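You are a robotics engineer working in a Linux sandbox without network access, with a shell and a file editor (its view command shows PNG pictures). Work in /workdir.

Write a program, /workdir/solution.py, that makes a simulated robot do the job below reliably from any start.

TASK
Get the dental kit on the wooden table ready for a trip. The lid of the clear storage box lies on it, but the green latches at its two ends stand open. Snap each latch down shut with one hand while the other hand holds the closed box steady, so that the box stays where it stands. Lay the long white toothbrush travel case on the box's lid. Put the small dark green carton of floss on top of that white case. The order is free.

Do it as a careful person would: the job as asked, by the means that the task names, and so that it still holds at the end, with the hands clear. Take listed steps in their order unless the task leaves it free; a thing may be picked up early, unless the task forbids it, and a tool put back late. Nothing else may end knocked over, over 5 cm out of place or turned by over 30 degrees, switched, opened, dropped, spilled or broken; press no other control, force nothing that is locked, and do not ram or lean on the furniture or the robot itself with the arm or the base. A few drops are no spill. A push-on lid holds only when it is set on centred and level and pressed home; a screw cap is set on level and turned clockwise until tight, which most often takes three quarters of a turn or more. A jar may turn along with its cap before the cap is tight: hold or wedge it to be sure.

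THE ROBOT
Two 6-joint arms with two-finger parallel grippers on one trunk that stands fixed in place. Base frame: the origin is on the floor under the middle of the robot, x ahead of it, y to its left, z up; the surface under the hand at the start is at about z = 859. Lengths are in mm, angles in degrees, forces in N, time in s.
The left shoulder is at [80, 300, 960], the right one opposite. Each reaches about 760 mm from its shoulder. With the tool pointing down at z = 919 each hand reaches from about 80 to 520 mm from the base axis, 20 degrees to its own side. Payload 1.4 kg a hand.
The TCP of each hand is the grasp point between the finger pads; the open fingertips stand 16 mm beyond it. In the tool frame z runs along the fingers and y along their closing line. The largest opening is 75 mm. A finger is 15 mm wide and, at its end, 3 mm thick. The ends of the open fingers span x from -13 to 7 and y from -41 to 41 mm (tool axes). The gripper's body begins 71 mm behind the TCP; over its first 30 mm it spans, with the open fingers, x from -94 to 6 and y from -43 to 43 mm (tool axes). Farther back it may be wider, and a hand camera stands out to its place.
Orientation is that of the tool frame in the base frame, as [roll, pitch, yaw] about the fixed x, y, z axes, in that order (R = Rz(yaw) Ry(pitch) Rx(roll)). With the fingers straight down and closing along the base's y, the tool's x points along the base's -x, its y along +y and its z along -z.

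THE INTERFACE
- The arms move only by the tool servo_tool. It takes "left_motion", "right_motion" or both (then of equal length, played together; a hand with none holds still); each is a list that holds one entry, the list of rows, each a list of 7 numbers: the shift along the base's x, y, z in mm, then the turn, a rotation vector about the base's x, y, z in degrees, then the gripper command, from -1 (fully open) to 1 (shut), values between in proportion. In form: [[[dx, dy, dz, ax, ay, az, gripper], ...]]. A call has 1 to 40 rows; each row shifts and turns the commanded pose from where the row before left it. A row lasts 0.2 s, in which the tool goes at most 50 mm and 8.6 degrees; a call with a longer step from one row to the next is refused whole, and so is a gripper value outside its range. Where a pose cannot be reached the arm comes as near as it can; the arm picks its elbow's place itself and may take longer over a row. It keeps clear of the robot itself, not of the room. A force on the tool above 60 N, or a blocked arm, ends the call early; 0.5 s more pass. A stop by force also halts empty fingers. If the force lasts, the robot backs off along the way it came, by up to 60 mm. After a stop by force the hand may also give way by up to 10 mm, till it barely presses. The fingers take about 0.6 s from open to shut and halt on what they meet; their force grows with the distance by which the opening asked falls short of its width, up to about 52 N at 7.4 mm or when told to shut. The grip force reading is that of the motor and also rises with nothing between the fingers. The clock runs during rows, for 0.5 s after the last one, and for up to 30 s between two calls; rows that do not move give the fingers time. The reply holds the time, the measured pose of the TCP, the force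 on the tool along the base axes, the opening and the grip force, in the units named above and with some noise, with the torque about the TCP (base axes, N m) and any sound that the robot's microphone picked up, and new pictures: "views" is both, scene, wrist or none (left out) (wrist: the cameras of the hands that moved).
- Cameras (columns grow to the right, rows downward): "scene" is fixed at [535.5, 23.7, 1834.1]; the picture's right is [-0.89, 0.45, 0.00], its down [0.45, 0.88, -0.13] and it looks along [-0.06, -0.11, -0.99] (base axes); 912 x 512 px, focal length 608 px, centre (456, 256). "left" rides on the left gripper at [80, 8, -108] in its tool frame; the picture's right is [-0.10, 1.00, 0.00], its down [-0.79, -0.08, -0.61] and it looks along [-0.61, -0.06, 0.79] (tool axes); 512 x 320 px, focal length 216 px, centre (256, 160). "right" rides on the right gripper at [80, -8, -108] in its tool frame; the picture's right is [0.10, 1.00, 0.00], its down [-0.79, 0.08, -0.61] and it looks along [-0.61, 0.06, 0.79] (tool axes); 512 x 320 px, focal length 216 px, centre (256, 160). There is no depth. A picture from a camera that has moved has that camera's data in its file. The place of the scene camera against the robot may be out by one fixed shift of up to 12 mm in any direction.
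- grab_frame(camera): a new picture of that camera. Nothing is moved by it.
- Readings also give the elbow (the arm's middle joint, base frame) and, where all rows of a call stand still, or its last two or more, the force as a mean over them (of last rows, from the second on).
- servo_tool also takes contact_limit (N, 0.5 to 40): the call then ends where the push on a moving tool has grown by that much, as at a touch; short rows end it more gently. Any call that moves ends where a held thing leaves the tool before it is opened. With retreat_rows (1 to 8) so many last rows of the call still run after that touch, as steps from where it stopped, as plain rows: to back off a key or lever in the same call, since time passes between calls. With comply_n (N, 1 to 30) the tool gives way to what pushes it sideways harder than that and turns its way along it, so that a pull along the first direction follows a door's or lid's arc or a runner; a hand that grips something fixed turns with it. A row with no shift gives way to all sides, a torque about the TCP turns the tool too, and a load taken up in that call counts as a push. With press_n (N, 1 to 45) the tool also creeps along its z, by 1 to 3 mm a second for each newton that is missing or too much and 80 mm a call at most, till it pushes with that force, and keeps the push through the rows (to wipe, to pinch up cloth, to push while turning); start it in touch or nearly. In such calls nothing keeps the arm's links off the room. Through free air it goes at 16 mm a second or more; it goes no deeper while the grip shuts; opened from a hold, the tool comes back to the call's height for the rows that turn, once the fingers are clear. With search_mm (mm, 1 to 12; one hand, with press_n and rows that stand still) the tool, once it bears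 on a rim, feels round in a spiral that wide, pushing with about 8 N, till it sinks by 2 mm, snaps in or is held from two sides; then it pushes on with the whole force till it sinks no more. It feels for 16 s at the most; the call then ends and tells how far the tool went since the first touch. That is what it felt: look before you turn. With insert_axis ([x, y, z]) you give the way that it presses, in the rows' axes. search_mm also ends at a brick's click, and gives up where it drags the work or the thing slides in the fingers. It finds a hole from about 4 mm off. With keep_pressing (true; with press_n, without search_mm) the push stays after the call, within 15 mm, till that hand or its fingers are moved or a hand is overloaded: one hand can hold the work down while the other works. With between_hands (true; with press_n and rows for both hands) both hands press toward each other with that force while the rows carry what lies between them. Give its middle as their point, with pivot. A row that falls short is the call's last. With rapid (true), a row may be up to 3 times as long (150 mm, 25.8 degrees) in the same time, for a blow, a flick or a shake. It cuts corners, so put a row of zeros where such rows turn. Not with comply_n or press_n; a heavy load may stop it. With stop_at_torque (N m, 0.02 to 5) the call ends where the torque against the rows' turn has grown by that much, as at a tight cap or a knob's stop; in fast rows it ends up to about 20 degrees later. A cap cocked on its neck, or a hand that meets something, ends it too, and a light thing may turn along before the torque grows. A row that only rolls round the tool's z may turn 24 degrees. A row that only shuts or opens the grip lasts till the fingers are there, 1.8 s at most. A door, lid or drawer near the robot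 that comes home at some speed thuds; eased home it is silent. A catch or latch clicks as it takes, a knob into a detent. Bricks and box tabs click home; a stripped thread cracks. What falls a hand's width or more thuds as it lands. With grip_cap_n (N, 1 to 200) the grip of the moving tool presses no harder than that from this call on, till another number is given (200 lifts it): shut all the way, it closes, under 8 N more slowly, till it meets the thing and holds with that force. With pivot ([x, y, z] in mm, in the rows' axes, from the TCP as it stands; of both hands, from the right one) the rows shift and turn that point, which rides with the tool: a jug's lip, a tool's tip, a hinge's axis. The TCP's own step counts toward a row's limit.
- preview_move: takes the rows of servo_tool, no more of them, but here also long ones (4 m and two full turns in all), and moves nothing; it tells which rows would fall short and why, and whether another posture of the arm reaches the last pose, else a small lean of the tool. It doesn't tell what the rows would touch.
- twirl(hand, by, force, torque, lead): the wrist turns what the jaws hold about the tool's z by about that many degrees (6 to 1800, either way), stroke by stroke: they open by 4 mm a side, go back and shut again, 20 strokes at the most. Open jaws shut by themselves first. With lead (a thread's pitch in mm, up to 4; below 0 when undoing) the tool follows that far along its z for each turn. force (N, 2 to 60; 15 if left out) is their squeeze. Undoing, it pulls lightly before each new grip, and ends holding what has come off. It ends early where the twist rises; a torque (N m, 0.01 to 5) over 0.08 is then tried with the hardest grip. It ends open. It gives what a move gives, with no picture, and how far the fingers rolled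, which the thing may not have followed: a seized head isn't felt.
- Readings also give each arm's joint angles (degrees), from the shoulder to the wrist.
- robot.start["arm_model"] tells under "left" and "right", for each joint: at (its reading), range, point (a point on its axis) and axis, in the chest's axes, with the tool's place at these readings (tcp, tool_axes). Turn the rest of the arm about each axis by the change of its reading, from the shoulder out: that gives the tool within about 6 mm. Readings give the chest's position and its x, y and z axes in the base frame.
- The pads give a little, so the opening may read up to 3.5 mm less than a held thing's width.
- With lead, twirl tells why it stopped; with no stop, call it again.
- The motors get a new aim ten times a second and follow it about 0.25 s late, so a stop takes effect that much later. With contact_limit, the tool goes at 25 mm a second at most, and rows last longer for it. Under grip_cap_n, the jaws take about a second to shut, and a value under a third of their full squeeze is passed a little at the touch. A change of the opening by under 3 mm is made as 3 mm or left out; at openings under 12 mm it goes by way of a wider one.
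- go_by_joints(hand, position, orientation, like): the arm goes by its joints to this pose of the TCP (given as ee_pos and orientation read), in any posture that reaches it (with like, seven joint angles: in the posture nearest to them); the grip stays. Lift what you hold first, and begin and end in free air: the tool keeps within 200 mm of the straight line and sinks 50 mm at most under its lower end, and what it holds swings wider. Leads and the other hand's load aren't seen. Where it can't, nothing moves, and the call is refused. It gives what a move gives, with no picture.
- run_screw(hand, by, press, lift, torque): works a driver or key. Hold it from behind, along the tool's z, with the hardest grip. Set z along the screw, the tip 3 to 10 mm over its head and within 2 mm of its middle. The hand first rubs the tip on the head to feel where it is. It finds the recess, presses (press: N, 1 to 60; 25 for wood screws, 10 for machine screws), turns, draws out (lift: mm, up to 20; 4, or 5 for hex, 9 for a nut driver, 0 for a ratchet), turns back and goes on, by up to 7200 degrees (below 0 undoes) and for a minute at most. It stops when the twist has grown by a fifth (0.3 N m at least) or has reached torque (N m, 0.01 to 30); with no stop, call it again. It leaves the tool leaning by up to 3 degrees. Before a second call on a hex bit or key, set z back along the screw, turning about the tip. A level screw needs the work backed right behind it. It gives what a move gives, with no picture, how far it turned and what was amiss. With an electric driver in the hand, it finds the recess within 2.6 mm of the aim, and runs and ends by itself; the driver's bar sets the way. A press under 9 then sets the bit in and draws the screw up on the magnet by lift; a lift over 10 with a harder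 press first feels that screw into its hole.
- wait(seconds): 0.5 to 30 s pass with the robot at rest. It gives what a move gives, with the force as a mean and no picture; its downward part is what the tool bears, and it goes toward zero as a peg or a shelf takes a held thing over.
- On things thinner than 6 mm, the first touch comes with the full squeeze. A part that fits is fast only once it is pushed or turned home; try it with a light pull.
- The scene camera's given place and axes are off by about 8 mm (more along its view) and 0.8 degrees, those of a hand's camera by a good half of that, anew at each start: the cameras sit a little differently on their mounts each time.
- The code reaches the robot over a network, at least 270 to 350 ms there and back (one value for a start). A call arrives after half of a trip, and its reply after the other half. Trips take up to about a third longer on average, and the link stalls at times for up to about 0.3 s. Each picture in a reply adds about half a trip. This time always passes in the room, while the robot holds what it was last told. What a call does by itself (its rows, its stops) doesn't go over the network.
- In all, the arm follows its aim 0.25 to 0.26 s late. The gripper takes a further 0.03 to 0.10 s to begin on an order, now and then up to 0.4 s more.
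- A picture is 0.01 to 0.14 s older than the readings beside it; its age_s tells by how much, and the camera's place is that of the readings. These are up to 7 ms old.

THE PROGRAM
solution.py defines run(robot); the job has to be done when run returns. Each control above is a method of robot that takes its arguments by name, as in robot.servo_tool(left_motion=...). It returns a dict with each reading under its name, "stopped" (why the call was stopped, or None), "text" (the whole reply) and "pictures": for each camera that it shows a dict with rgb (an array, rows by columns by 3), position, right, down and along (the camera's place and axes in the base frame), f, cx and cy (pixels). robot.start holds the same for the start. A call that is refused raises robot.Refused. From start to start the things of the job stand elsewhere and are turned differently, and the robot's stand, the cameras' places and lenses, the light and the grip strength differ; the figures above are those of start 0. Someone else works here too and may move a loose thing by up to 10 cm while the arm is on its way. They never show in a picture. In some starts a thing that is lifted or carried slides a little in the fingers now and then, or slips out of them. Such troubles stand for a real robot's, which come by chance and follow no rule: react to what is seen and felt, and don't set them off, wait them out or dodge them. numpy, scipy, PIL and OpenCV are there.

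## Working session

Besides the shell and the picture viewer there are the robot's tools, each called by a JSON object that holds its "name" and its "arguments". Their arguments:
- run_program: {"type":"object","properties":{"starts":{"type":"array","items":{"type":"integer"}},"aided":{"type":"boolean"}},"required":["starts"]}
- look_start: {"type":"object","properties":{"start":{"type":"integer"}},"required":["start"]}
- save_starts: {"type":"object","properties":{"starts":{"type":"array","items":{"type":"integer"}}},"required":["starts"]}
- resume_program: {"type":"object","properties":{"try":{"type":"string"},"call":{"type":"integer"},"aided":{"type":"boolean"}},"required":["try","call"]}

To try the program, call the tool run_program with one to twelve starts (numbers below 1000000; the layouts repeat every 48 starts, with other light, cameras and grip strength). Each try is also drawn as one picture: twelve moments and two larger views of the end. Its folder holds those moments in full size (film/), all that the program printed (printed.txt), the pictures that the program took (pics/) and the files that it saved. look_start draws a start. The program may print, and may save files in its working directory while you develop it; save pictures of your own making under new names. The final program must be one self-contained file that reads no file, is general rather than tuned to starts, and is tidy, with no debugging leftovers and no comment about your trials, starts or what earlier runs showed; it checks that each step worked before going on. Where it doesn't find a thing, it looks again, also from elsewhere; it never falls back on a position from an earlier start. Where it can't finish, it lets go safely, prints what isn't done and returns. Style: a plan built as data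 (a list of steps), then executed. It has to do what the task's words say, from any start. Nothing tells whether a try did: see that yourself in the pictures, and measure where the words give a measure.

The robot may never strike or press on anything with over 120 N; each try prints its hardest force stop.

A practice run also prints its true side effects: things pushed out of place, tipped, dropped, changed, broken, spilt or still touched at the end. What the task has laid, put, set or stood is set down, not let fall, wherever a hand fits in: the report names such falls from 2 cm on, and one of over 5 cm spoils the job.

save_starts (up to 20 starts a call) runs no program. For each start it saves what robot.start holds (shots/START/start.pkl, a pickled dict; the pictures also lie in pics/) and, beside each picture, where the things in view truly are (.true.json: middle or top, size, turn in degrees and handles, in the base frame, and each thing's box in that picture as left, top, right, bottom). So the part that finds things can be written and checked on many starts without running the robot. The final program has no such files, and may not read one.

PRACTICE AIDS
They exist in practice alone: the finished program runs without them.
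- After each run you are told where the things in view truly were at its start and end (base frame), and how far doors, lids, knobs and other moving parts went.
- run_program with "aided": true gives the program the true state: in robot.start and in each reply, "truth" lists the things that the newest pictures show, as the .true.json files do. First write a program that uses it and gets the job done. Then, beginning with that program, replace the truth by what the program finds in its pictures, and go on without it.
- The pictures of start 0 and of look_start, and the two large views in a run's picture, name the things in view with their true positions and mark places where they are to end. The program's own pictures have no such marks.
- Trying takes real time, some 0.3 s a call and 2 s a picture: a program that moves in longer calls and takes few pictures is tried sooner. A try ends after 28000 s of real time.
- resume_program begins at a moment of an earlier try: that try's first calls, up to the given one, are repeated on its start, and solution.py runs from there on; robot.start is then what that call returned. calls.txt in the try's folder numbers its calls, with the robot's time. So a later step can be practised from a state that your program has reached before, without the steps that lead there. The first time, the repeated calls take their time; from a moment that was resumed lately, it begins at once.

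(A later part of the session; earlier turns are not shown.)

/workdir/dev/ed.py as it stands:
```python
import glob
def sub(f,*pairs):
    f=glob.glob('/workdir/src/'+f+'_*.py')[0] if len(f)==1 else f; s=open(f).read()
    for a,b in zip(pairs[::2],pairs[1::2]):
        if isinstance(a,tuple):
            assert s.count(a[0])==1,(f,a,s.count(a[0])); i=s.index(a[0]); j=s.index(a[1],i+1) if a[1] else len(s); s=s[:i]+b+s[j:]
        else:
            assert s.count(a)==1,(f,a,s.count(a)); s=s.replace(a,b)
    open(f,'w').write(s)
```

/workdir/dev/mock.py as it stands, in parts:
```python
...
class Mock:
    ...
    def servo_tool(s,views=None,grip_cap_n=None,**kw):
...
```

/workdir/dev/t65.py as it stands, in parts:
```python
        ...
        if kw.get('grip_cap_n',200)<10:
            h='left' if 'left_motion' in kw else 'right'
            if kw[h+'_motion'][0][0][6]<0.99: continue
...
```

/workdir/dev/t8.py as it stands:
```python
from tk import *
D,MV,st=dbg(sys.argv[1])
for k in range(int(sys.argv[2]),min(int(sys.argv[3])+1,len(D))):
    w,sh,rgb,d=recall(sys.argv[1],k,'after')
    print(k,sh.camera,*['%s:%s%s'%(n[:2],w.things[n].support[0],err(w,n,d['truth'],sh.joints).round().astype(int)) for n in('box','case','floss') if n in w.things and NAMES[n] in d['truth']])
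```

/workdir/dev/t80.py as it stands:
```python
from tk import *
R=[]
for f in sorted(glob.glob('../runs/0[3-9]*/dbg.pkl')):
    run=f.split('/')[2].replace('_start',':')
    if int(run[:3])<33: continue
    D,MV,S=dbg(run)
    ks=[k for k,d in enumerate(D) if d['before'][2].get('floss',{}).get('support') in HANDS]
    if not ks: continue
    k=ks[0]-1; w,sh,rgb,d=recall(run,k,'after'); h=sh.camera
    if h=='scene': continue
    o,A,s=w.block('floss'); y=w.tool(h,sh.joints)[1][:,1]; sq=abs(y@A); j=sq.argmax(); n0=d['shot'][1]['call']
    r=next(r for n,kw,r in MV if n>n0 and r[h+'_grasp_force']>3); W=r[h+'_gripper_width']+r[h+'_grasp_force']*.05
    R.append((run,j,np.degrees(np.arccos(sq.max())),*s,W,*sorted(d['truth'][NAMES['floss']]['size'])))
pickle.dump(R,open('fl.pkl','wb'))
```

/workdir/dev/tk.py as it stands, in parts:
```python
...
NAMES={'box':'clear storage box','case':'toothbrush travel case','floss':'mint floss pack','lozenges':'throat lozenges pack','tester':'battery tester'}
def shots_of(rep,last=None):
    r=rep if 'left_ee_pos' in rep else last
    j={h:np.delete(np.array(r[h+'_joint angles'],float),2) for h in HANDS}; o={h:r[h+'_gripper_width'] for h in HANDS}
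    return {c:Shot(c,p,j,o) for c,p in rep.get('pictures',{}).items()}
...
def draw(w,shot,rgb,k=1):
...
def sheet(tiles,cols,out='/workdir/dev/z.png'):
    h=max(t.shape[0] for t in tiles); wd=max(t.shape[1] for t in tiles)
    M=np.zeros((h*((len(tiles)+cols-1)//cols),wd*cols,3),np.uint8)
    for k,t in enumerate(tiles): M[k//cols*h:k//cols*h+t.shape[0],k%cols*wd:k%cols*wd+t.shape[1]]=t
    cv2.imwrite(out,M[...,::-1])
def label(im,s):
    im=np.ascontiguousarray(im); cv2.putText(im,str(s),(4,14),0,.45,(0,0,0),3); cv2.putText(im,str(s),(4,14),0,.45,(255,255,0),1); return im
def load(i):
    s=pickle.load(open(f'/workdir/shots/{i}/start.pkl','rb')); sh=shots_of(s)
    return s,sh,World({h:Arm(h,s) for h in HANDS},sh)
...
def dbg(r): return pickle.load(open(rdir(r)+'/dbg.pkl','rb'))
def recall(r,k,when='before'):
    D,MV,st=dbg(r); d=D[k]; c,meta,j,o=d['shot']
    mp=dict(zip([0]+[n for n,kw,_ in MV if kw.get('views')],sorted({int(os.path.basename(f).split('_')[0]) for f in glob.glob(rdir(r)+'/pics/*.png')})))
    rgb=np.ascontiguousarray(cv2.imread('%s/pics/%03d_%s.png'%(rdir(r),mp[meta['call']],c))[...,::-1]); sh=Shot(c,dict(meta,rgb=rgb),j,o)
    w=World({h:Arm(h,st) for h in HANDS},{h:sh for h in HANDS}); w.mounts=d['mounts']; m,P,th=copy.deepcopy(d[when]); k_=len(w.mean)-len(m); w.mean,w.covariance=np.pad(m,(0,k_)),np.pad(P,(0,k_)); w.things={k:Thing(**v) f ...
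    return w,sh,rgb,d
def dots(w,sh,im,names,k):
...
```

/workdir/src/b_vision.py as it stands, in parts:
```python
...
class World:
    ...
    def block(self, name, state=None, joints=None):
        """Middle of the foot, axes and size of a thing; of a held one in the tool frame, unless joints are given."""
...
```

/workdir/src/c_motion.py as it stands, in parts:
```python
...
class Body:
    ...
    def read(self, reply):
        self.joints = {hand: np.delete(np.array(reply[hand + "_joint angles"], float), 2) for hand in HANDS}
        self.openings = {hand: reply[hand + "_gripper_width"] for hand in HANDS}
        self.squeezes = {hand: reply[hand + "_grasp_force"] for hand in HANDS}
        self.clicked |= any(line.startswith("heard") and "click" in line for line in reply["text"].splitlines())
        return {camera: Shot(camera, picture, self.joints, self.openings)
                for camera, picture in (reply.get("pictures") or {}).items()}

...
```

```bash
cd /workdir/dev; cat > v1.py <<'EOF'
from tk import *
T=[]
for a in sys.argv[1:]:
    run,k=a.rsplit(':',1)
    w,sh,rgb,d=recall(run,int(k),'after'); im=dots(w,sh,draw(w,sh,rgb),['case','floss'],1)
    if sh.camera=='scene': im=im[150:470,200:712]
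    T.append(label(im,a))
sheet(T,2)
EOF
python3 v1.py 059:131:{22,23,24,29}; grep -n -A60 -m1 "^put ('case'" ../runs/059_start145/log.txt | cut -c1-200 | sed 's/te[ !][0-9/]* //g' | grep -v "plan (.left"; python3 t8.py 059:145 18 34
```

```text
49:put ('case', 'box') #56 cpu 23
50-   plan ('right', 'case', 'box', 1) 126 [-47.6 -13.6 -14.2 -36.6 -14.6   9.7  -7.7]
51-   plan ('right', 'case', 'box', 3) 137 [ 32.9  14.6 -11.9  37.3 -22.5 -14.5   1.6]
52-   fingers 75 74.8 0.2
53-   18 observe #61 right [['case']] [ 0.1 -0.2  2.9] fi 95/89/0 fl 64/32/3 fl 64/32/3 fl 64/32/3 fl 64/32/3 fl 64/32/3 ca 82/81/4 ca 93/82/0 ca
54-   go right #62 err [1.1 0.3 1.5] F [-8.9 -1.  -1.5]
55-   19 observe #63 right [['case']] [-0.4 -4.4 -0.7] fi 96/88/0 fl 75/40/2 ca 82/79/1 ca 84/80/0 ca!34/78/0 
56-   go right #65 err [-1.2 -1.6  1.2] F [ 3.2 -1.3  2.9]
57-   20 observe #66 right [['case']] [-1.6  3.7 -3. ] fi 89/87/0 fl 100/50/0 ca 68/74/1 ca 68/74/1 ca 67/77/4 ca 69/78/3 ca 68/74/1 ca 79/74/0 c
58-   fingers 0 59.1 12.5
59-   width 59.1 12.5 #67
60-TROUBLE the case is not squarely between the fingers #67
61-make_safe () #67 cpu 28
62-release ('right', 'case', 'table') #68 cpu 28
63-   fingers 81.1 75.1 0.1
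64-   go right #70 err [ 0.4 -0.7 -3. ] F [8.1 0.9 1.9]
65-put ('case', 'box') #71 cpu 28
66-search ('case', 'box') #71 cpu 28
67-   21 observe #72 scene [{'tester', 'box', 'case', 'lozenges', 'floss'}]  bo 100/78/2 bo 100/77/1 lo 89/77/0 lo 89/76/0 fl 79/82/0 fl 79/82/0 ca 100/92/8 ca 100/91/0 
68-   plan ('right', 'case', 'box', 1) 117 [-47.1 -12.  -14.4 -34.3  -9.9  15.3 -14.5]
69-   plan ('right', 'case', 'box', 3) 124 [ 32.8  13.7 -10.1  37.3 -28.3 -11.1   1.7]
70-   22 observe #75 right [['case']] [ 1.2 -2.   0.5] fi 96/90/0 bo 94/69/0 fl 64/33/3 fl 64/33/3 fl 64/33/3 fl 64/34/3 fl 64/33/3 ca 91/79/2 ca
71-   go right #78 err [1.6 0.5 6.5] F [-2.8 -0.1 -2. ]
72-   23 observe #79 right [['case']] [ 0.2 -4.1  0.9] fi 94/89/0 fl 80/39/1 ca 93/77/3 ca 95/79/0 ca!54/78/1 
73-   go right #82 err [ 0.  -1.2  2.7] F [ 4.1 -0.2  1.2]
74-   24 observe #83 right [['case']] [-1.6  3.9 -4.6] fi 89/87/0 fl 100/53/0 ca!58/71/1 ca 63/71/1 ca!58/71/1 ca!58/71/1 ca 69/68/1 ca 69/70/1 c
75-   fingers 0 59.1 13.5
76-   width 59.1 13.5 #84
77-TROUBLE the case is not squarely between the fingers #84
78-make_safe () #84 cpu 33
79-release ('right', 'case', 'table') #85 cpu 33
80-   fingers 81.1 74.8 0.0
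81-   go right #87 err [-2.3  1.6 -2.3] F [ 7.8 -0.5  1.3]
82-put ('case', 'box') #88 cpu 33
83-search ('case', 'box') #88 cpu 33
84-   25 observe #89 scene [{'tester', 'box', 'case', 'lozenges', 'floss'}]  bo 100/78/1 bo 100/78/1 lo 89/78/0 lo 89/77/0 fl 79/82/0 fl 79/83/0 ca 100/92/6 ca 100/92/0 
85-   plan ('right', 'case', 'box', 1) 105 [-46.9 -10.9 -12.7 -34.5 -13.6   4.7 -13.3]
86-   plan ('right', 'case', 'box', 3) 120 [ 32.7  12.7  -8.   37.8 -26.1 -26.6  -1.3]
87-   26 observe #92 right [['case']] [ 2.  -0.6  3.2] fi 98/90/0 bo 87/84/0 fl 61/31/1 fl 61/31/1 fl 61/31/1 fl 61/31/1 fl 61/31/1 ca 93/84/0 ca
88-   go right #95 err [-2.6  2.1 -3.9] F [-4.2  0.4 -1.1]
89-   27 observe #96 right [['case']] [-0.4 -3.8  0.6] fi 96/89/0 fl 86/32/1 ca 95/75/0 ca 84/76/0 ca!48/74/1 
90-   go right #99 err [-0.1  0.6 -0.8] F [10.8 -0.7  2.5]
91-   28 observe #100 right [['case']] [-0.1 -0.8 -0.6] fi 90/87/0 fl 100/53/1 ca 71/64/3 ca 71/64/3 ca 71/64/3 ca 71/64/3 ca 65/63/1 ca 77/62/0 
92-   fingers 0 55.9 12.2
93-   width 55.9 12.2 #101
94-   go right #102 err [ -1.4  -1.4 -10.7] F [ 0.6 -0.8 -1.5]
95-   go right #103 err [-1.2 -0.8 -9.2] F [ 4.   0.7 -1.4]
96-   width 55.9 12.0 #103
97-   29 observe #104 scene [['box']]  bo 100/80/1 bo 100/78/1 lo 89/79/0 fl 79/84/0 ca!23/78/6 
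98-   width 55.9 12.2 #105
99-   30 observe #106 right [['case']] [-2.4  1.9 -4.7] fl 96/63/2 ca!19/55/1 ca!15/54/1 ca!13/54/1 ca!11/53/0 ca!21/55/1 ca!23/86/3 
100-   go right #109 err [-1.1 -1.  -7.8] F [-8.4 -3.3 -3.1]
101-   31 observe #110 right [['case']] [-1.7  1.5 -0.3] fl 96/57/2 ca!20/48/1 ca!17/48/2 ca!13/46/0 ca!12/46/0 ca!32/49/4 ca!26/82/3 
102-   width 55.9 11.2 #110
103-   go right #111 err [ 1.4 -1.8  4.6] F [7.2 2.8 2.7]
104-   width 55.9 11.1 #111
105-release ('right', 'case', 'box') #111 cpu 42
106-   fingers 77.9 74.8 0.0
107-   go right #113 err [ 1.4  0.2 -3.5] F [5.3 3.5 2.3]
108-search ('case', 'box') #113 cpu 42
109-   32 observe #115 scene [{'tester', 'box', 'case', 'lozenges', 'floss'}]  bo 100/81/0 bo 100/79/0 lo 89/79/0 lo 89/77/0 fl 79/84/0 fl 79/84/0 ca 95/95/7 ca 95/95/1 
18 right bo:t[11 -2  0 -1] ca:t[ 7 -3 -4 -1] fl:t[ 9 -1 -4  0]
19 right bo:t[10 -2  0 -1] ca:t[ 6 -3 -4 -1] fl:t[ 8 -1 -4  0]
20 right bo:t[10 -3  0 -1] ca:t[ 4 -1 -4 -1] fl:t[ 8 -2 -4 -1]
21 scene bo:t[11 -4  1 -1] ca:t[ 1 -5 -4 -1] fl:t[ 8 -2 -4  0]
22 right bo:t[11 -5  1 -1] ca:t[ 2 -7 -4 -1] fl:t[ 9 -4 -4  0]
23 right bo:t[12 -6  0 -1] ca:t[ 3 -7 -5 -1] fl:t[ 9 -4 -5  0]
24 right bo:t[12 -5  0 -1] ca:t[ 5 -8 -5 -1] fl:t[ 9 -4 -5  0]
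25 scene bo:t[13 -7  0 -1] ca:t[ 5 -8 -5 -1] fl:t[10 -5 -5  0]
26 right bo:t[13 -7  0 -1] ca:t[ 5 -9 -5 -1] fl:t[10 -6 -5  0]
27 right bo:t[13 -8  0 -1] ca:t[ 6 -9 -5 -1] fl:t[10 -6 -6  0]
28 right bo:t[13 -8  0 -1] ca:t[ 5 -9 -5 -1] fl:t[10 -6 -6  0]
29 scene bo:t[13 -8  0 -1] ca:r[ 14 -18  -1  -1] fl:t[10 -6 -5  0]
30 right bo:t[13 -8  0 -1] ca:r[18 -5 -3 -1] fl:t[10 -6 -5  0]
31 right bo:t[13 -7  1 -1] ca:r[18 -6 -5 -1] fl:t[10 -5 -5  0]
32 scene bo:t[13 -8  1 -1] ca:b[ 7 -7 -4  0] fl:t[10 -5 -5  0]
33 left bo:t[13 -7  2 -1] ca:b[ 7 -5 -3  0] fl:t[10 -4 -4 -1]
34 left bo:t[13 -8  2 -1] ca:b[ 7 -6 -2  0] fl:t[10 -4 -4 -1]
```

View /workdir/dev/z.png

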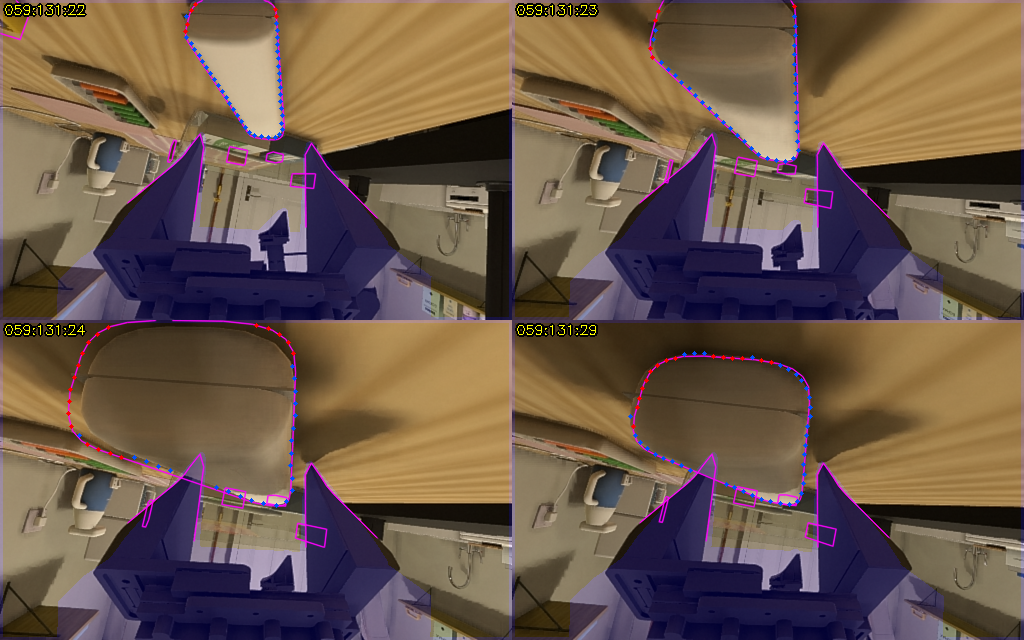

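```bash
cd /workdir/dev; for r in $(ls ../runs | cut -c1-3 | uniq); do n=$(ls -d ../runs/${r}_*/log.txt 2>/dev/null| wc -l); [ $n -gt 3 ] && echo -n "$r: $(grep -l 'left the tool' ../runs/${r}_*/log.txt | wc -l)/$n  "; done; echo; grep -h "is not seen where" ../runs/0[2-5]*/log.txt -H | cut -c9-100 | awk '{print $1,$3,$NF}' | tr '\n' ' '; echo; cat > t89.py <<'EOF'
from tk import *
for f in sorted(glob.glob('../runs/0[2-9]*/dbg.pkl')):
    if 'left the tool' not in open(f.replace('dbg.pkl','log.txt')).read(): continue
    D,MV,S=pickle.load(open(f,'rb'))
    for k,(n,kw,r) in enumerate(MV):
        if r['stopped'] and 'left the tool' in r['stopped']:
            h='left' if 'left_motion' in kw else 'right'; j=k
            while MV[j-1][2][h+'_grasp_force']>1.5: j-=1
            print(f.split('/')[2],n,h,'calls since grasp',k-j,'moved',(np.array(r[h+'_ee_pos'])-MV[j][2][h+'_ee_pos']).round(),'dt %.1f'%(r['t']-MV[j][2]['t']),'w',MV[k-1][2][h+'_gripper_width'],r[h+'_gripper_width'],'F',MV[k-1][2][h+'_grasp_force'],r[h+'_grasp_force'],r['stopped'][11:17],len(kw[h+'_motion'][0]))
EOF
python3 t89.py; python3 - <<'EOF'
from tk import *
for run,k,pts in (('059:131',24,[(200,40),(200,90),(130,90),(250,140),(60,60),(60,150),(320,60),(350,110),(100,10),(400,60)]),):
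    w,sh,rgb,d=recall(run,k,'after'); H=cv2.cvtColor(sh.tones**2,cv2.COLOR_RGB2HSV)
    for x,y in pts: print((x,y),'%.0f %.2f %.2f'%tuple(H[y-3:y+4,x-3:x+4].mean((0,1))),end=' | ')
EOF
```

```text
009: 0/4  013: 0/6  014: 1/4  016: 0/6  017: 0/5  018: 0/8  021: 1/12  022: 1/12  032: 0/4  033: 0/5  034: 1/12  039: 3/12  040: 1/12  055: 1/6  056: 2/8  058: 0/8  059: 4/10  
022_start48/log.txt:TROUBLE floss #80 032_start57/log.txt:TROUBLE case #157 032_start75/log.txt:TROUBLE box #71 032_start75/log.txt:TROUBLE box #83 032_start75/log.txt:TROUBLE box #95 032_start75/log.txt:TROUBLE floss #127 032_start75/log.txt:TROUBLE box #178 032_start75/log.txt:TROUBLE box #190 032_start75/log.txt:TROUBLE box #202 032_start75/log.txt:TROUBLE box #214 033_start57/log.txt:TROUBLE case #72 039_start110/log.txt:TROUBLE case #69 039_start110/log.txt:TROUBLE case #82 039_start114/log.txt:TROUBLE floss #88 039_start57/log.txt:TROUBLE case #72 040_start115/log.txt:TROUBLE case #60 040_start115/log.txt:TROUBLE floss #94 040_start115/log.txt:TROUBLE floss #104 040_start115/log.txt:TROUBLE floss #114 040_start115/log.txt:TROUBLE floss #124 040_start115/log.txt:TROUBLE floss #158 040_start115/log.txt:TROUBLE floss #171 040_start115/log.txt:TROUBLE floss #183 040_start115/log.txt:TROUBLE floss #193 040_start122/log.txt:TROUBLE case #75 055_start105/log.txt:TROUBLE floss #160 055_start115/log.txt:TROUBLE case #60 055_start57/log.txt:TROUBLE case #70 059_start131/log.txt:TROUBLE case #80 059_start131/log.txt:TROUBLE case #111 059_start131/log.txt:TROUBLE case #123 059_start131/log.txt:TROUBLE case #164 059_start131/log.txt:TROUBLE case #179 059_start131/log.txt:TROUBLE case #194 059_start131/log.txt:TROUBLE case #208 
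021_start67 68 right calls since grasp 3 moved [-13.  53.  94.] dt 6.4 w 49.2 31.8 F 14.6 0.0 row 4  15
022_start75 127 right calls since grasp 1 moved [-16.   2.  40.] dt 2.4 w 51.8 30.0 F 14.9 0.0 row 4  4
034_start107 76 right calls since grasp 1 moved [-9. -1. 40.] dt 2.4 w 48.9 31.2 F 15.7 0.0 row 4  4
039_start105 66 right calls since grasp 1 moved [-14.   6.  40.] dt 1.6 w 50.7 41.7 F 14.5 0.0 row 4  4
039_start109 90 left calls since grasp 1 moved [-13.  -4.  39.] dt 2.8 w 44.8 25.6 F 6.1 0.1 row 4  4
039_start113 72 right calls since grasp 3 moved [ 44.  16. 116.] dt 6.6 w 49.8 33.0 F 10.3 0.0 row 6  17
040_start123 99 left calls since grasp 1 moved [-2.  8. 35.] dt 2.2 w 45.0 29.1 F 7.3 0.2 row 4  4
055_start105 95 left calls since grasp 3 moved [-22. -78.  92.] dt 6.4 w 47.7 46.2 F 7.1 0.1 row 7  17
056_start105 92 left calls since grasp 3 moved [ -76. -253.  144.] dt 9.1 w 48.3 23.1 F 5.7 0.2 row 16 16
056_start126 96 left calls since grasp 0 moved [0. 0. 0.] dt 0.0 w 32.5 28.0 F 0.1 0.1 row 4  4
059_start126 74 right calls since grasp 2 moved [-1.  2. 46.] dt 4.0 w 51.4 36.8 F 13.8 0.0 row 5  5
059_start131 95 right calls since grasp 2 moved [  0. -17.  39.] dt 5.3 w 51.4 18.9 F 14.2 0.2 row 5  5
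059_start146 92 left calls since grasp 0 moved [0. 0. 0.] dt 0.0 w 48.3 27.3 F 0.1 1.7 row 4  4
059_start149 68 right calls since grasp 2 moved [-2.  2. 46.] dt 4.7 w 50.0 28.3 F 10.7 0.0 row 4  4
(200, 40) 34 0.44 0.35 | (200, 90) 33 0.42 0.44 | (130, 90) 34 0.45 0.41 | (250, 140) 33 0.28 0.54 | (60, 60) 36 0.54 0.40 | (60, 150) 36 0.27 0.57 | (320, 60) 35 0.53 0.41 | (350, 110) 36 0.54 0.37 | (100, 10) 36 0.59 0.26 | (400, 60) 36 0.52 0.72 | 
```

```bash
cd /workdir/dev; grep -n -A200 -m1 "^put ('floss'" ../runs/059_start146/log.txt | grep -v "plan\|go left\|observe\|find" | cut -c1-150 | head -50; python3 - <<'EOF'
from tk import *
for run in [f.split('/')[2].replace('_start',':') for f in sorted(glob.glob('../runs/05[89]*/dbg.pkl'))]:
    D,MV,S=dbg(run); o=[]; last=None
    for k,(n,kw,r) in enumerate(MV):
        if 'left_motion' in kw and n>70:
            aim=(1-kw['left_motion'][0][-1][6])*37.5
            if last is not None and aim<last-1 and r['left_gripper_width']>10 and (r['left_grasp_force']>0.8 or r['stopped'] or aim<33): o.append('#%d %.1f>%.1f: %.1f %.1fN then %.1f %.1fN%s'%(n,MV[k-1][2]['left_gripper_width'],aim,r['left_gripper_width'],r['left_grasp_force'],MV[k+2][2]['left_gripper_width'],MV[k+2][2]['left_grasp_force'],' STOP' if r['stopped'] else ''))
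            last=aim
    w=recall(run,len(D)-1)[0]
    print(run,D[-1]['truth'][NAMES['floss']]['size'][:2],w.block('floss')[2][:2],*o,sep=' | ')
EOF
```

```text
75:put ('floss', 'case') #82 cpu 32
79-   fingers 48.2 48.3 0.0
85-   #92 stopped in row 4 (left hand): the held thing left the tool; the commanded pose is now the measured one ['stopped in row 4 (left hand): the h
86-TROUBLE a move ended early (stopped in row 4 (left hand): the held thing left the tool; the commanded pose is now the measured one) #92
87-make_safe () #92 cpu 44
89-put ('floss', 'case') #96 cpu 44
90-search ('floss', 'case') #96 cpu 44
118-   fingers 64.2 64.0 0.1
130-   fingers 26.4 26.9 3.7
131-   fingers 35.7 35.7 0.0
132-   fingers 24.8 26.2 8.1
133-   width 26.2 8.1 #146
136-   width 26.2 8.1 #148
138-   width 26.2 8.7 #150
142-   width 26.2 8.3 #153
144-   width 26.2 7.8 #154
145-release ('left', 'floss', 'case') #154 cpu 96
146-   fingers 48.2 48.3 0.0
148-search ('floss', 'case') #156 cpu 96
150-withdraw () #158 cpu 96
151-search ('box', 'case', 'floss') #158 cpu 96
154-END #160 cpu 98
058:105 | [46.0, 30.0] | [28.7 44.6] | #94 64.2>0.0: 48.6 2.4N then 48.6 2.4N
058:120 | [45.0, 29.0] | [28.7 44.1] | #94 64.0>42.1: 43.5 8.6N then 43.5 7.6N
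058:126 | [44.0, 29.0] | [28.1 43.2] | #99 63.0>0.0: 45.8 4.6N then 45.8 4.6N
058:128 | [44.0, 29.0] | [27.8 43.7] | #88 47.3>26.4: 28.3 11.5N then 28.3 11.3N
058:129 | [44.0, 29.0] | [27.9 42.8] | #93 48.2>26.3: 28.1 9.2N then 28.1 9.2N
058:130 | [44.0, 29.0] | [27.8 43. ] | #92 47.6>26.7: 28.3 13.8N then 28.3 13.8N
058:153 | [46.0, 30.0] | [28.3 44.6] | #90 64.8>0.0: 47.7 5.4N then 47.7 5.6N
058:80 | [44.0, 29.0] | [28. 44.] | #92 47.5>26.6: 28.0 8.5N then 28.0 8.8N
059:126 | [44.0, 29.0] | [27.9 43.3] | #114 47.6>26.7: 28.0 6.8N then 28.0 7.6N
059:131 | [45.0, 29.0] | [28.3 43.5]
059:144 | [45.0, 30.0] | [28.8 44.4] | #92 49.0>27.1: 28.8 14.4N then 28.8 14.6N
059:145 | [45.0, 30.0] | [28.5 44.2] | #125 48.3>27.4: 28.6 6.3N then 28.6 6.7N
059:146 | [46.0, 30.0] | [27.  44.2] | #92 48.3>27.4: 27.3 1.7N then 27.3 1.3N STOP | #144 48.3>26.4: 26.9 3.7N then 26.2 8.1N | #146 35.7>24.8: 26.2 8.1N then 26.2 8.1N
059:147 | [44.0, 29.0] | [27.4 42.9] | #101 47.3>26.4: 28.0 7.4N then 28.0 7.9N
059:148 | [44.0, 29.0] | [27.8 43.4] | #88 47.6>25.7: 27.8 19.1N then 27.8 19.3N
059:149 | [44.0, 29.0] | [28.7 43.2] | #106 48.6>27.7: 28.3 5.1N then 28.3 5.3N
059:151 | [44.0, 29.0] | [28.2 42.8] | #91 48.4>26.5: 27.8 10.0N then 27.8 9.5N
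059:152 | [43.0, 28.0] | [27.1 41.6] | #91 47.7>25.8: 27.4 8.1N then 27.4 8.1N
```

```bash
cd /workdir/dev; ls ../runs/056_start126; for r in ../runs/04[1-9]* ../runs/05[0-4]*; do echo "== $r: $(head -c 330 $r/printed.txt | tr '\n' ';')"; done; ls -t x*.py e*.py t7*.py t80.py| head -20 | tr '\n' ' '; sed -n 75,135p ../runs/059_start146/log.txt | grep "observe\|find" | sed 's/\(te\|lo\|bo\|ca\|fi\)[ !][0-9]*\/[0-9/]* //g' | cut -c1-170; python3 t8.py 059:146 25 42 | cut -d' ' -f1,2,3- | sed 's/bo:.*fl:/fl:/' | tr '\n' ';'
```

```text
calls.txt
dbg.pkl
film
film.png
log.txt
pics
printed.txt
solution.py
== ../runs/041_start80: ask 0.0 cap 4 -> 41.2 F 5.0 dt 4.1 CRACK;t: 219.0;left_ee_pos: [504.9, 298.3, 886.4];left_orientation: [-178.1, 33.5, -109.1];left_force: [-1.9, -0.5, 1.6];left_mean force: [-0.62, -0.02, 0.61];left_torque: [0.0, -0.03, 0.03];left_gripper_width: 41.2;left_grasp_force: 5.0;left_joint angles: [7.0, 33.7, 0.0, 83.2, 53.0, 122.2, 74
== ../runs/042_start80: ask 45.4 cap 200 -> 45.8 F 0.0 dt 1.8 ;ask 45.0 cap 200 -> 45.0 F 0.9 dt 1.8 ;ask 44.6 cap 200 -> 45.0 F 0.2 dt 1.7 ;ask 44.2 cap 200 -> 44.4 F 2.1 dt 1.8 ;ask 43.8 cap 200 -> 44.2 F 4.0 dt 1.8 ;ask 43.4 cap 200 -> 44.0 F 5.0 dt 1.9 ;ask 43.0 cap 200 -> 43.9 F 5.2 dt 1.9 ;ask 42.6 cap 200 -> 43.0 F 10.1 dt 2.0 ;ask 42.2 cap 200 
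== ../runs/044_start80: 42.9/4>42.8 F1.3 dt3.3 STOP; 0.0/4>39.2 F9.1 dt1.6 CRACK; 
== ../runs/045_start120: 43.5/4>42.2 F0.0; 38.5/4>38.2 F0.1; 33.5/4>32.1 F0.2; ;33.5/200>32.1 F0.1; 29.7/200>29.6 F3.2; 28.0/200>29.2 F8.2; ;33.5/200>33.2 F0.2; 29.1/200>29.6 F4.0; 28.0/200>29.2 F8.0; ;33.5/200>33.2 F0.0; 28.5/200>29.2 F7.2; 28.0/200>29.4 F6.8; ;33.5/200>33.4 F0.1; 27.9/200>27.7 F0.0 CRACK STOP; 
== ../runs/046_start120: ;cap 1;30.4 F0.9 t3.3; 29.6 F2.8 t3.4; 29.8 F1.6 t3.2; 29.4 F3.3 t3.3; 29.2 F4.9 t3.2; 30.2 F0.5 t2.8; 26.2 F3.6 t3.8 CRACK; 
== ../runs/047_start120: plain5.5 35.1>30.0/0>30.0 35.1>30.0/0>30.0 35.1>30.0/0>30.0 35.1>30.0/0>30.0 35.1>30.0/0>30.0 35.1>30.0/0>30.0 35.1>30.0/0>30.0 35.1>30.0/0>30.0 35.1>30.0/0>30.0 35.1>30.0/0>30.0 35.1>30.0/0>30.0 35.1>30.0/0>30.0 35.1>30.0/0>30.0 35.1>30.0/0>30.0 35.1>30.0/0>30.0 35.1>30.0/0>30.0 35.1>30.0/0>30.0 35.1>30.0/0>30.0 35.1>30.0/0>30.
== ../runs/048_start120: ; 28.5 3.1;29.4/6 29.4/6 29.4/6 29.4/6 29.4/6 29.4/6 29.4/6 29.4/6 29.4/6 29.4/6 29.4/6 29.6/5 29.6/6 29.6/6 29.6/6 29.6/6 29.6/6 29.6/7 29.8/6 29.8/6 29.8/7 29.8/6 29.8/6 29.8/6 29.8/5 29.8/6 29.8/6 29.8/6 29.8/6 29.8/6 29.8/6 29.8/6 29.8/6 29.8/6 29.8/6 29.8/6 29.8/6 29.8/6 29.8/6 29.8/6 29.8/6 29.8/6 29.8/6 29.8/6 29.8/6 29.8
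== ../runs/049_start120: 51.6;;rows 1 step 6;0.50:51.7/1,2 0.75:51.2/4,4 1.00:51.0/6,6 1.25:51.0/6,6 1.50:51.0/6,6 1.75:51.0/5,7 2.00:50.8/10,10 2.25:50.8/12,12 2.50:50.8/12,12 2.75:50.8/12,12 3.00:50.8/12,12 3.25:50.6/17,17 3.50:50.6/18,18 3.75:50.6/18,18 4.00:50.6/24,24 4.25:50.6/24,24 4.50:50.6/24,24 ;rows 2 step 6;0.50:51.2/3,4 0.75:50.6/14,14 1.00:
== ../runs/050_start120: ; 8 4;29.0/9/3.4 29.0/10/3.4 28.3/11/3.5 27.9/12/3.7 27.9/10/3.5 28.1/7/3.4 27.9/10/3.2 27.7/12/3.2 27.9/8/3.2 28.1/6/3.5 27.9/9/3.4 27.9/10/3.6 27.7/12/3.4 27.9/8/3.3 27.9/11/3.3 27.7/10/3.2 25.2/6/3.6 CRACK;
== ../runs/051_start120: 
== ../runs/052_start120: 
== ../runs/053_start120: 1:51.0/8,7 3:50.4/16,16 1:50.6/10,10 2:50.6/6,7 1:50.6/10,9 1:50.6/6,7 2:50.6/9,10 1:50.6/7,7 2:50.6/9,10 1:50.6/10,9 2:50.6/10,10 1:50.6/6,7 1:50.6/9,10 2:50.6/10,10 2:50.4/16,16 1:50.6/7,6 1:50.6/10,10 1:50.6/7,6 1:50.6/10,9 1:50.6/9,10 2:50.6/10,10 1:50.6/10,10 1:50.6/7,7 2:50.8/5,5 3:50.4/16,16 2:50.4/10,10 2:50.4/10,9 1:50.
== ../runs/054_start120: 1:29.4/6,6 3:27.7/6,7 2:27.7/8,7 2:28.6/5,4 2:27.9/7,7 4:23.9/0,0 4:25.0/0,0 4:23.9/0,0 4:23.9/0,0 4:23.1/0,0 4:23.9/0,0 4:23.9/0,0 4:23.1/0,0 2:28.1/6,6 2:27.9/8,8 4:23.9/0,0 4:22.9/0,0 4:23.9/0,0 4:22.9/0,0 4:22.9/0,0 4:25.0/0,0 4:23.9/0,0 4:23.9/0,0 4:25.0/0,0 4:25.0/0,0 4:24.8/0,0 4:23.7/0,0 4:23.7/0,0 4:22.9/0,0 4:24.8/0,0 
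e8.py e7.py e6.py x5.py e5.py t80.py t79.py e4.py t78.py e3.py t77.py e2.py t76.py t75.py t74.py t73.py e1.py t72.py t71.py t70.py    25 observe #86 left [['floss']] [3.8 3.6 7.6] fl 100/67/3 fl 100/66/0 fl!54/57/2 fl!46/47/2 
   26 observe #88 left [['floss']] [-0.2 -0.3 -0.1] fl 100/65/0 fl 100/65/0 fl!48/54/1 fl!38/40/0 
   27 observe #91 left [['floss']] [ 0.1 -0.8 -0.3] fl 96/63/1 fl 98/62/0 fl!48/47/1 fl!52/34/1 
   28 observe #97 scene [{'box', 'floss', 'tester', 'lozenges', 'case'}]  fl!0/0/0 
   29 find #97 scene ['floss']  False
   30 observe #99 left [{'floss'}] [-0.3  0.3 -0.2] fl!0/5/0 fl!0/5/0 fl!0/5/0 fl!0/5/0 fl!0/5/0 fl!46/86/9 fl!42/87/8 fl!52/86/7 
   31 find #99 left ['floss'] [0. 0. 0.] False
   32 observe #102 right [{'floss'}] [-0.8  2.7  1.6] 
   33 find #102 right ['floss'] [0. 0. 0.] False
   34 observe #105 left [{'floss'}] [ 0.1  0.5 -1.6] fl!0/0/0 fl!0/0/0 fl!0/0/0 fl!0/0/0 fl!0/0/0 fl!0/0/0 fl!0/0/0 fl!0/0/0 
   35 find #105 left ['floss'] [0. 0. 0.] False
   36 observe #108 right [{'floss'}] [ 0.3 -1.4 -1.2] 
   37 find #108 right ['floss'] [0. 0. 0.] False
   38 observe #111 left [{'floss'}] [-0.1 -2.5  1.5] fl!0/0/0 fl!0/0/0 fl!0/0/0 fl!0/0/0 fl!0/0/0 fl!0/0/0 fl!0/0/0 fl!0/0/0 
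   39 find #111 left ['floss'] [0. 0. 0.] False
   40 observe #114 right [{'floss'}] [-0.5  1.5  0.2] fl!4/0/0 fl!4/0/0 fl!4/0/0 fl!2/0/0 fl!4/0/0 
   41 find #114 right ['floss'] [0. 0. 0.] False
   42 observe #117 left [{'floss'}] [0.1 1.  1.2] fl!0/0/0 fl!0/0/0 fl!0/0/0 fl!0/0/0 fl!0/0/0 fl!0/0/0 fl!0/0/0 fl!0/0/0 
   43 find #117 left ['floss'] [0. 0. 0.] False
   44 observe #120 right [{'floss'}] [ 0.3 -0.4  0.8] 
   45 find #120 right ['floss'] [0. 0. 0.] False
   46 observe #123 left [{'floss'}] [-0.6  0.4 -1.9] fl!0/0/0 fl!0/0/0 fl!0/0/0 fl!0/0/0 fl!0/0/0 fl!47/87/10 fl!42/87/9 fl!57/87/8 
   47 find #123 left ['floss'] [0. 0. 0.] False
   48 observe #126 right [{'floss'}] [-0.1 -0.8 -0.7] 
   49 find #126 right ['floss'] [0. 0. 0.] False
   50 observe #129 left [{'floss'}] [-0.9 -0.5 -0.3] 
   51 find #129 left ['floss'] [ 0.2 -0.1 -0.2] fl 85/93/6 fl 88/93/9 True
   52 observe #133 left [['floss']] [ 0.3 -0.3  0.3] fl!0/5/0 fl!2/5/0 fl!0/5/0 fl!2/5/0 fl!0/5/0 fl!9/1/1 fl!18/11/0 fl!32/41/4 
   53 find #133 left ['floss'] [-0.6 -0.1  0.6] fl 83/82/5 fl 94/83/2 True
   54 observe #136 left [['floss']] [ 0.6 -0.2  0.3] fl 96/78/0 fl 95/78/0 fl!54/68/2 fl!38/59/1 
   55 observe #140 left [['floss']] [-0.2 -1.  -0.3] fl 98/64/1 fl 98/63/1 fl!46/56/0 fl!39/42/0 
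   56 observe #143 left [['floss']] [ 0.1  0.4 -0.1] fl 77/62/0 fl 82/63/0 fl!45/49/0 fl!34/35/0 
25 left fl:t[11  0 -1 -1];26 left fl:t[11  0 -1 -1];27 left fl:t[11  0 -1 -1];28 scene fl:t[ 234 -138 -138  -27];29 scene fl:t[ 234 -138 -138  -27];30 left fl:t[ 143    8 -140   -4];31 left fl:t[ 143    8 -140   -4];32 right fl:t[ 236 -138 -137  -27];33 right fl:t[ 236 -138 -137  -27];34 left fl:t[ -52    2 -130   64];35 left fl:t[ -52    2 -130   64];36 right fl:t[ 234 -136 -138  -27];37 right fl:t[ 234 -136 -138  -27];38 left fl:t[ 199  223 -184   18];39 left fl:t[ 199  223 -184   18];40 right fl:t[ 238 -139 -137  -27];41 right fl:t[ 238 -139 -137  -27];42 left fl:t[ 123  -75 -152  -14];
```

```bash
cd /workdir/dev; python3 - <<'EOF'
from tk import *
for run,ns in(('059:146',(92,93,94,131,132)),('056:126',(96,))):
    D,MV,S=dbg(run)
    for n,kw,r in MV:
        if n in ns: print(run,n,[l[:110] for l in r['text'].split('\n') if not l.startswith(('right','chest','left_j','left_el','left_o','left_t','left_f','left_m'))],{k:v for k,v in kw.items() if 'motion' not in k})
D,MV,S=dbg('059:146')
print([(k,D[k]['truth'][NAMES['floss']]['centre']) for k in(27,30,51,52,56)]); print(D[56]['truth'][NAMES['floss']])
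T=[]
for k in (27,30,52,56):
    w,sh,rgb,d=recall('059:146',k,'after'); T.append(label(cv2.resize(rgb[40:200,128:384],None,fx=2,fy=2),k))
sheet(T,2)
EOF
for r in 042 049 053 054; do cat ../runs/${r}_*/printed.txt | cut -c1-900; done; cat e5.py | head -30
```

```text
059:146 92 ['t: 237.5', 'left_ee_pos: [477.2, 275.6, 881.5]', 'left_gripper_width: 27.3', 'left_grasp_force: 1.7', "left joints allow a turn about the tool's z of: [120.0, -110.0]", 'stopped in row 4 (left hand): the held thing left the tool; the commanded pose is now the measured one'] {}
059:146 93 ['t: 238.5', 'left_ee_pos: [477.2, 275.3, 881.5]', 'left_gripper_width: 27.3', 'left_grasp_force: 1.6'] {'hand': 'left', 'position': [477.36770164728546, 275.84293765711135, 881.2093201377158], 'like': [3.5, 12.5, 0.0, 120.9, 6.4, 91.5, 3.9], 'orientation': [-178.20311774522906, 40.18988785638992, -178.39361839044156]}
059:146 94 ['t: 240.3', 'left_ee_pos: [477.2, 275.3, 881.5]', 'left_gripper_width: 27.3', 'left_grasp_force: 1.3', "left joints allow a turn about the tool's z of: [120.0, -110.0]"] {}
059:146 131 ['t: 352.1', 'left_ee_pos: [520.5, 162.8, 1037.1]', 'left_gripper_width: 27.3', 'left_grasp_force: 1.5', "left joints allow a turn about the tool's z of: [150.0, -90.0]"] {}
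059:146 132 ['t: 353.9', 'left_ee_pos: [520.8, 162.3, 1037.3]', 'left_gripper_width: 64.0', 'left_grasp_force: 0.1', "left joints allow a turn about the tool's z of: [150.0, -90.0]"] {}
056:126 96 ['t: 241.4', 'left_ee_pos: [502.0, 265.5, 881.8]', 'left_gripper_width: 28.0', 'left_grasp_force: 0.1', "left joints allow a turn about the tool's z of: [80.0, -150.0]", 'heard: crack', 'stopped in row 4 (left hand): the held thing left the tool; the commanded pose is now the measured one'] {}
[(27, [486.0, 274.0, 879.0]), (30, [354.0, 266.0, 1019.0]), (51, [503.0, 180.0, 1026.0]), (52, [527.0, 161.0, 960.0]), (56, [527.0, 161.0, 960.0])]
{'name': 'mint floss pack', 'centre': [527.0, 161.0, 960.0], 'size': [46.0, 30.0, 19.0], 'yaw': 9.0, 'tilt': 0, 'foot_top_z': [951.0, 970.0]}
ask 45.4 cap 200 -> 45.8 F 0.0 dt 1.8 
ask 45.0 cap 200 -> 45.0 F 0.9 dt 1.8 
ask 44.6 cap 200 -> 45.0 F 0.2 dt 1.7 
ask 44.2 cap 200 -> 44.4 F 2.1 dt 1.8 
ask 43.8 cap 200 -> 44.2 F 4.0 dt 1.8 
ask 43.4 cap 200 -> 44.0 F 5.0 dt 1.9 
ask 43.0 cap 200 -> 43.9 F 5.2 dt 1.9 
ask 42.6 cap 200 -> 43.0 F 10.1 dt 2.0 
ask 42.2 cap 200 -> 43.2 F 7.5 dt 1.6 
ask 41.8 cap 200 -> 42.5 F 10.3 dt 2.1 
ask 41.4 cap 200 -> 42.8 F 7.7 dt 1.8 
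ask 41.0 cap 200 -> 42.5 F 9.3 dt 1.8 
ask 40.6 cap 200 -> 42.2 F 10.5 dt 1.9 
ask 40.2 cap 200 -> 42.0 F 10.4 dt 1.9 
ask 39.8 cap 200 -> 41.8 F 10.2 dt 1.8 
ask 39.4 cap 200 -> 40.9 F 12.5 dt 1.6 
ask 39.0 cap 200 -> 40.8 F 11.6 dt 1.9 
ask 38.6 cap 200 -> 40.0 F 13.3 dt 1.8 CRACK
51.6

rows 1 step 6
0.50:51.7/1,2 0.75:51.2/4,4 1.00:51.0/6,6 1.25:51.0/6,6 1.50:51.0/6,6 1.75:51.0/5,7 2.00:50.8/10,10 2.25:50.8/12,12 2.50:50.8/12,12 2.75:50.8/12,12 3.00:50.8/12,12 3.25:50.6/17,17 3.50:50.6/18,18 3.75:50.6/18,18 4.00:50.6/24,24 4.25:50.6/24,24 4.50:50.6/24,24 
rows 2 step 6
0.50:51.2/3,4 0.75:50.6/14,14 1.00:51.2/2,3 1.25:51.0/5,5 1.50:51.0/5,5 1.75:51.0/6,5 2.00:50.8/7,8 2.25:50.6/11,11 2.50:50.6/11,12 2.75:50.6/12,12 3.00:50.6/13,12 3.25:50.6/12,12 3.50:50.6/18,17 3.75:50.6/18,18 4.00:50.6/18,18 4.25:50.4/23,24 4.50:50.4/24,24 
rows 4 step 6
0.50:51.4/0,0 0.75:51.0/3,3 1.00:50.6/15,15 1.25:50.4/58S,58 1.50:50.4/58,59 1.75:50.6/6,8 2.00:50.8/6,6 2.25:50.6/12,12 2.50:50.6/12,12 2.75:50.6/12,12 3.00:50.6/12,12 3.25:50.6/12,12 3.50:50.4/17,17 3.75:50.4/18,18 4.00:50.4/18,18 4.25:50.4/18,18 4.50:50.4/25,24 
rows 1 step 3.3
0.50:51.2/0,0 0.75:51.2/0,0 1.00:50.8/3,3 1.25:50.6/4,4 1.50:50.2/60S,60 1.75:50.2/60,60 2.00:50.4/7,7 2.25:50.4/6,7 2.50:50.4/6,6 2.75:50.4/12,11 3.00:50.2/12,12 3.25:50.4/12,12 3.50:50.2/18,18 3.75:50.2/18,18 4.00:50.2/18,18 4.25:50.2/20,21 4.50:50.2/21,21 
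rows 4 step 3.3
0.50:51.2/0,0 0.75:51.2/0,0 1.00:50.6/2,3 1.25:50.2/14,14 1.50:50.6/3,2 1.75:50.4/5,5 2.00:50.4/6,6 2.25:50.4/6,6 2.50:50.4/7,7 2.75:50.2/11,11 3.00:50.2/12,12 3.25:50.2/12,12 3.50:50.2/18,18 3.75:50.2/18,18 4.00:50.2/18,18 4.25:50.2/21,21 4.50:50.2/22,21 
1:51.0/8,7 3:50.4/16,16 1:50.6/10,10 2:50.6/6,7 1:50.6/10,9 1:50.6/6,7 2:50.6/9,10 1:50.6/7,7 2:50.6/9,10 1:50.6/10,9 2:50.6/10,10 1:50.6/6,7 1:50.6/9,10 2:50.6/10,10 2:50.4/16,16 1:50.6/7,6 1:50.6/10,10 1:50.6/7,6 1:50.6/10,9 1:50.6/9,10 2:50.6/10,10 1:50.6/10,10 1:50.6/7,7 2:50.8/5,5 3:50.4/16,16 2:50.4/10,10 2:50.4/10,9 1:50.6/7,7 1:50.6/10,9 2:50.6/6,6 1:50.6/6,6 1:50.4/8,8 2:50.2/10,9 2:50.4/10,10 2:50.4/10,10 2:50.6/7,6 1:50.4/9,9 2:50.4/9,9 2:50.6/15,15 1:50.6/9,9 2:50.6/9,8 2:50.6/9,10 2:50.6/9,9 1:50.6/10,10 2:50.6/10,9 1:50.8/7,6 1:50.8/6,6 2:50.6/9,9 1:50.6/9,9 2:50.6/10,10 
1:29.4/6,6 3:27.7/6,7 2:27.7/8,7 2:28.6/5,4 2:27.9/7,7 4:23.9/0,0 4:25.0/0,0 4:23.9/0,0 4:23.9/0,0 4:23.1/0,0 4:23.9/0,0 4:23.9/0,0 4:23.1/0,0 2:28.1/6,6 2:27.9/8,8 4:23.9/0,0 4:22.9/0,0 4:23.9/0,0 4:22.9/0,0 4:22.9/0,0 4:25.0/0,0 4:23.9/0,0 4:23.9/0,0 4:25.0/0,0 4:25.0/0,0 4:24.8/0,0 4:23.7/0,0 4:23.7/0,0 4:22.9/0,0 4:24.8/0,0 4:23.9/0,0 4:22.9/0,0 4:23.9/0,0 4:25.0/0,0 4:23.9/0,0 4:25.0/0,0 4:22.9/0,0 4:23.9/0,0 4:23.9/0,0 1:27.9/6,6 2:28.1/6,6 2:28.1/5,5 3:26.9/10,10 4:22.9/0,0 4:25.0/0,0 4:23.9/0,0 4:23.9/0,0 4:25.0/0,0 4:22.9/0,0 4:25.0/0,0 
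from ed import sub
sub('c',('''        """Close the fingers on a frail thing''','''    def shoot('''),
'''        """Close the fingers to a little under a frail thing's width, so that they just hold it.
        They are exact only in moves of several whole millimetres."""
        for opening in (width - 1.7, width - 3.5):
            self.fingers(hand, self.openings[hand] - round(self.openings[hand] - opening) + 0.1)
            if self.squeezes[hand] > PINCH_FORCE:
                return
            self.fingers(hand, width + 8)

''')
```

View /workdir/dev/z.png

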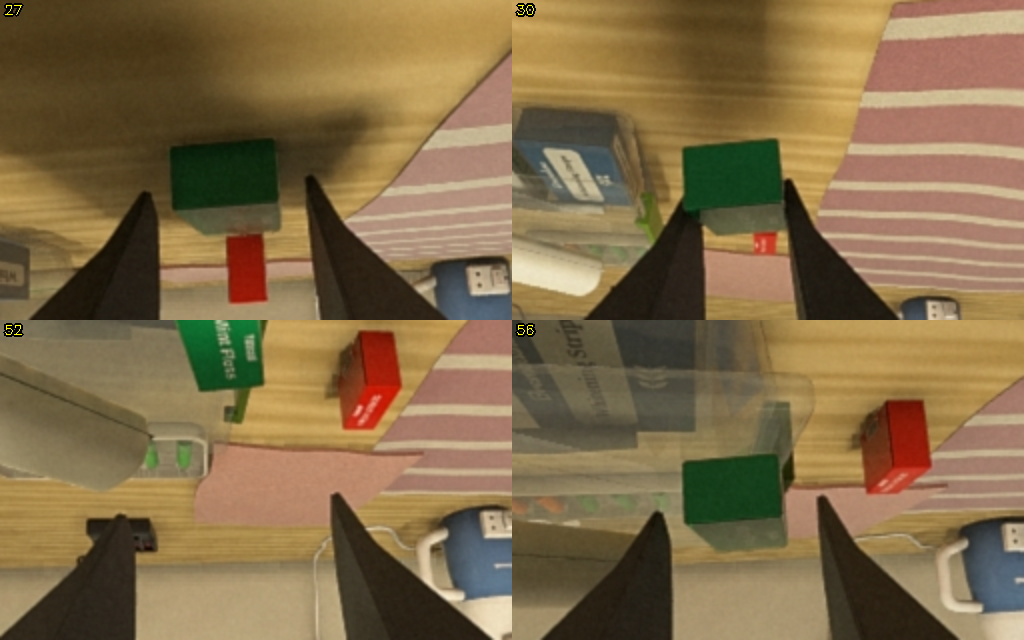

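```bash
cd /workdir; cat > solution.py <<'EOF'
def run(robot):
    W=[robot.start['left_gripper_width']]
    def go(w,rows=4):
        w=W[0]-round(W[0]-w)+0.1
        r=robot.servo_tool(left_motion=[[[0]*6+[1-w/37.5]]*rows]); W[0]=r['left_gripper_width']
        return '%.1f>%.1f/%.0f%s%s'%(w,W[0],r['left_grasp_force'],'S'*bool(r['stopped']),'C'*('crack' in r['text']))
    for ask in (28.4,27.4):
        for step in (6,10,21):
            o=[]
            for _ in range(6):
                go(ask+step); o.append(go(ask))
            print(step,*o)
EOF
```

```text
(no output)
```

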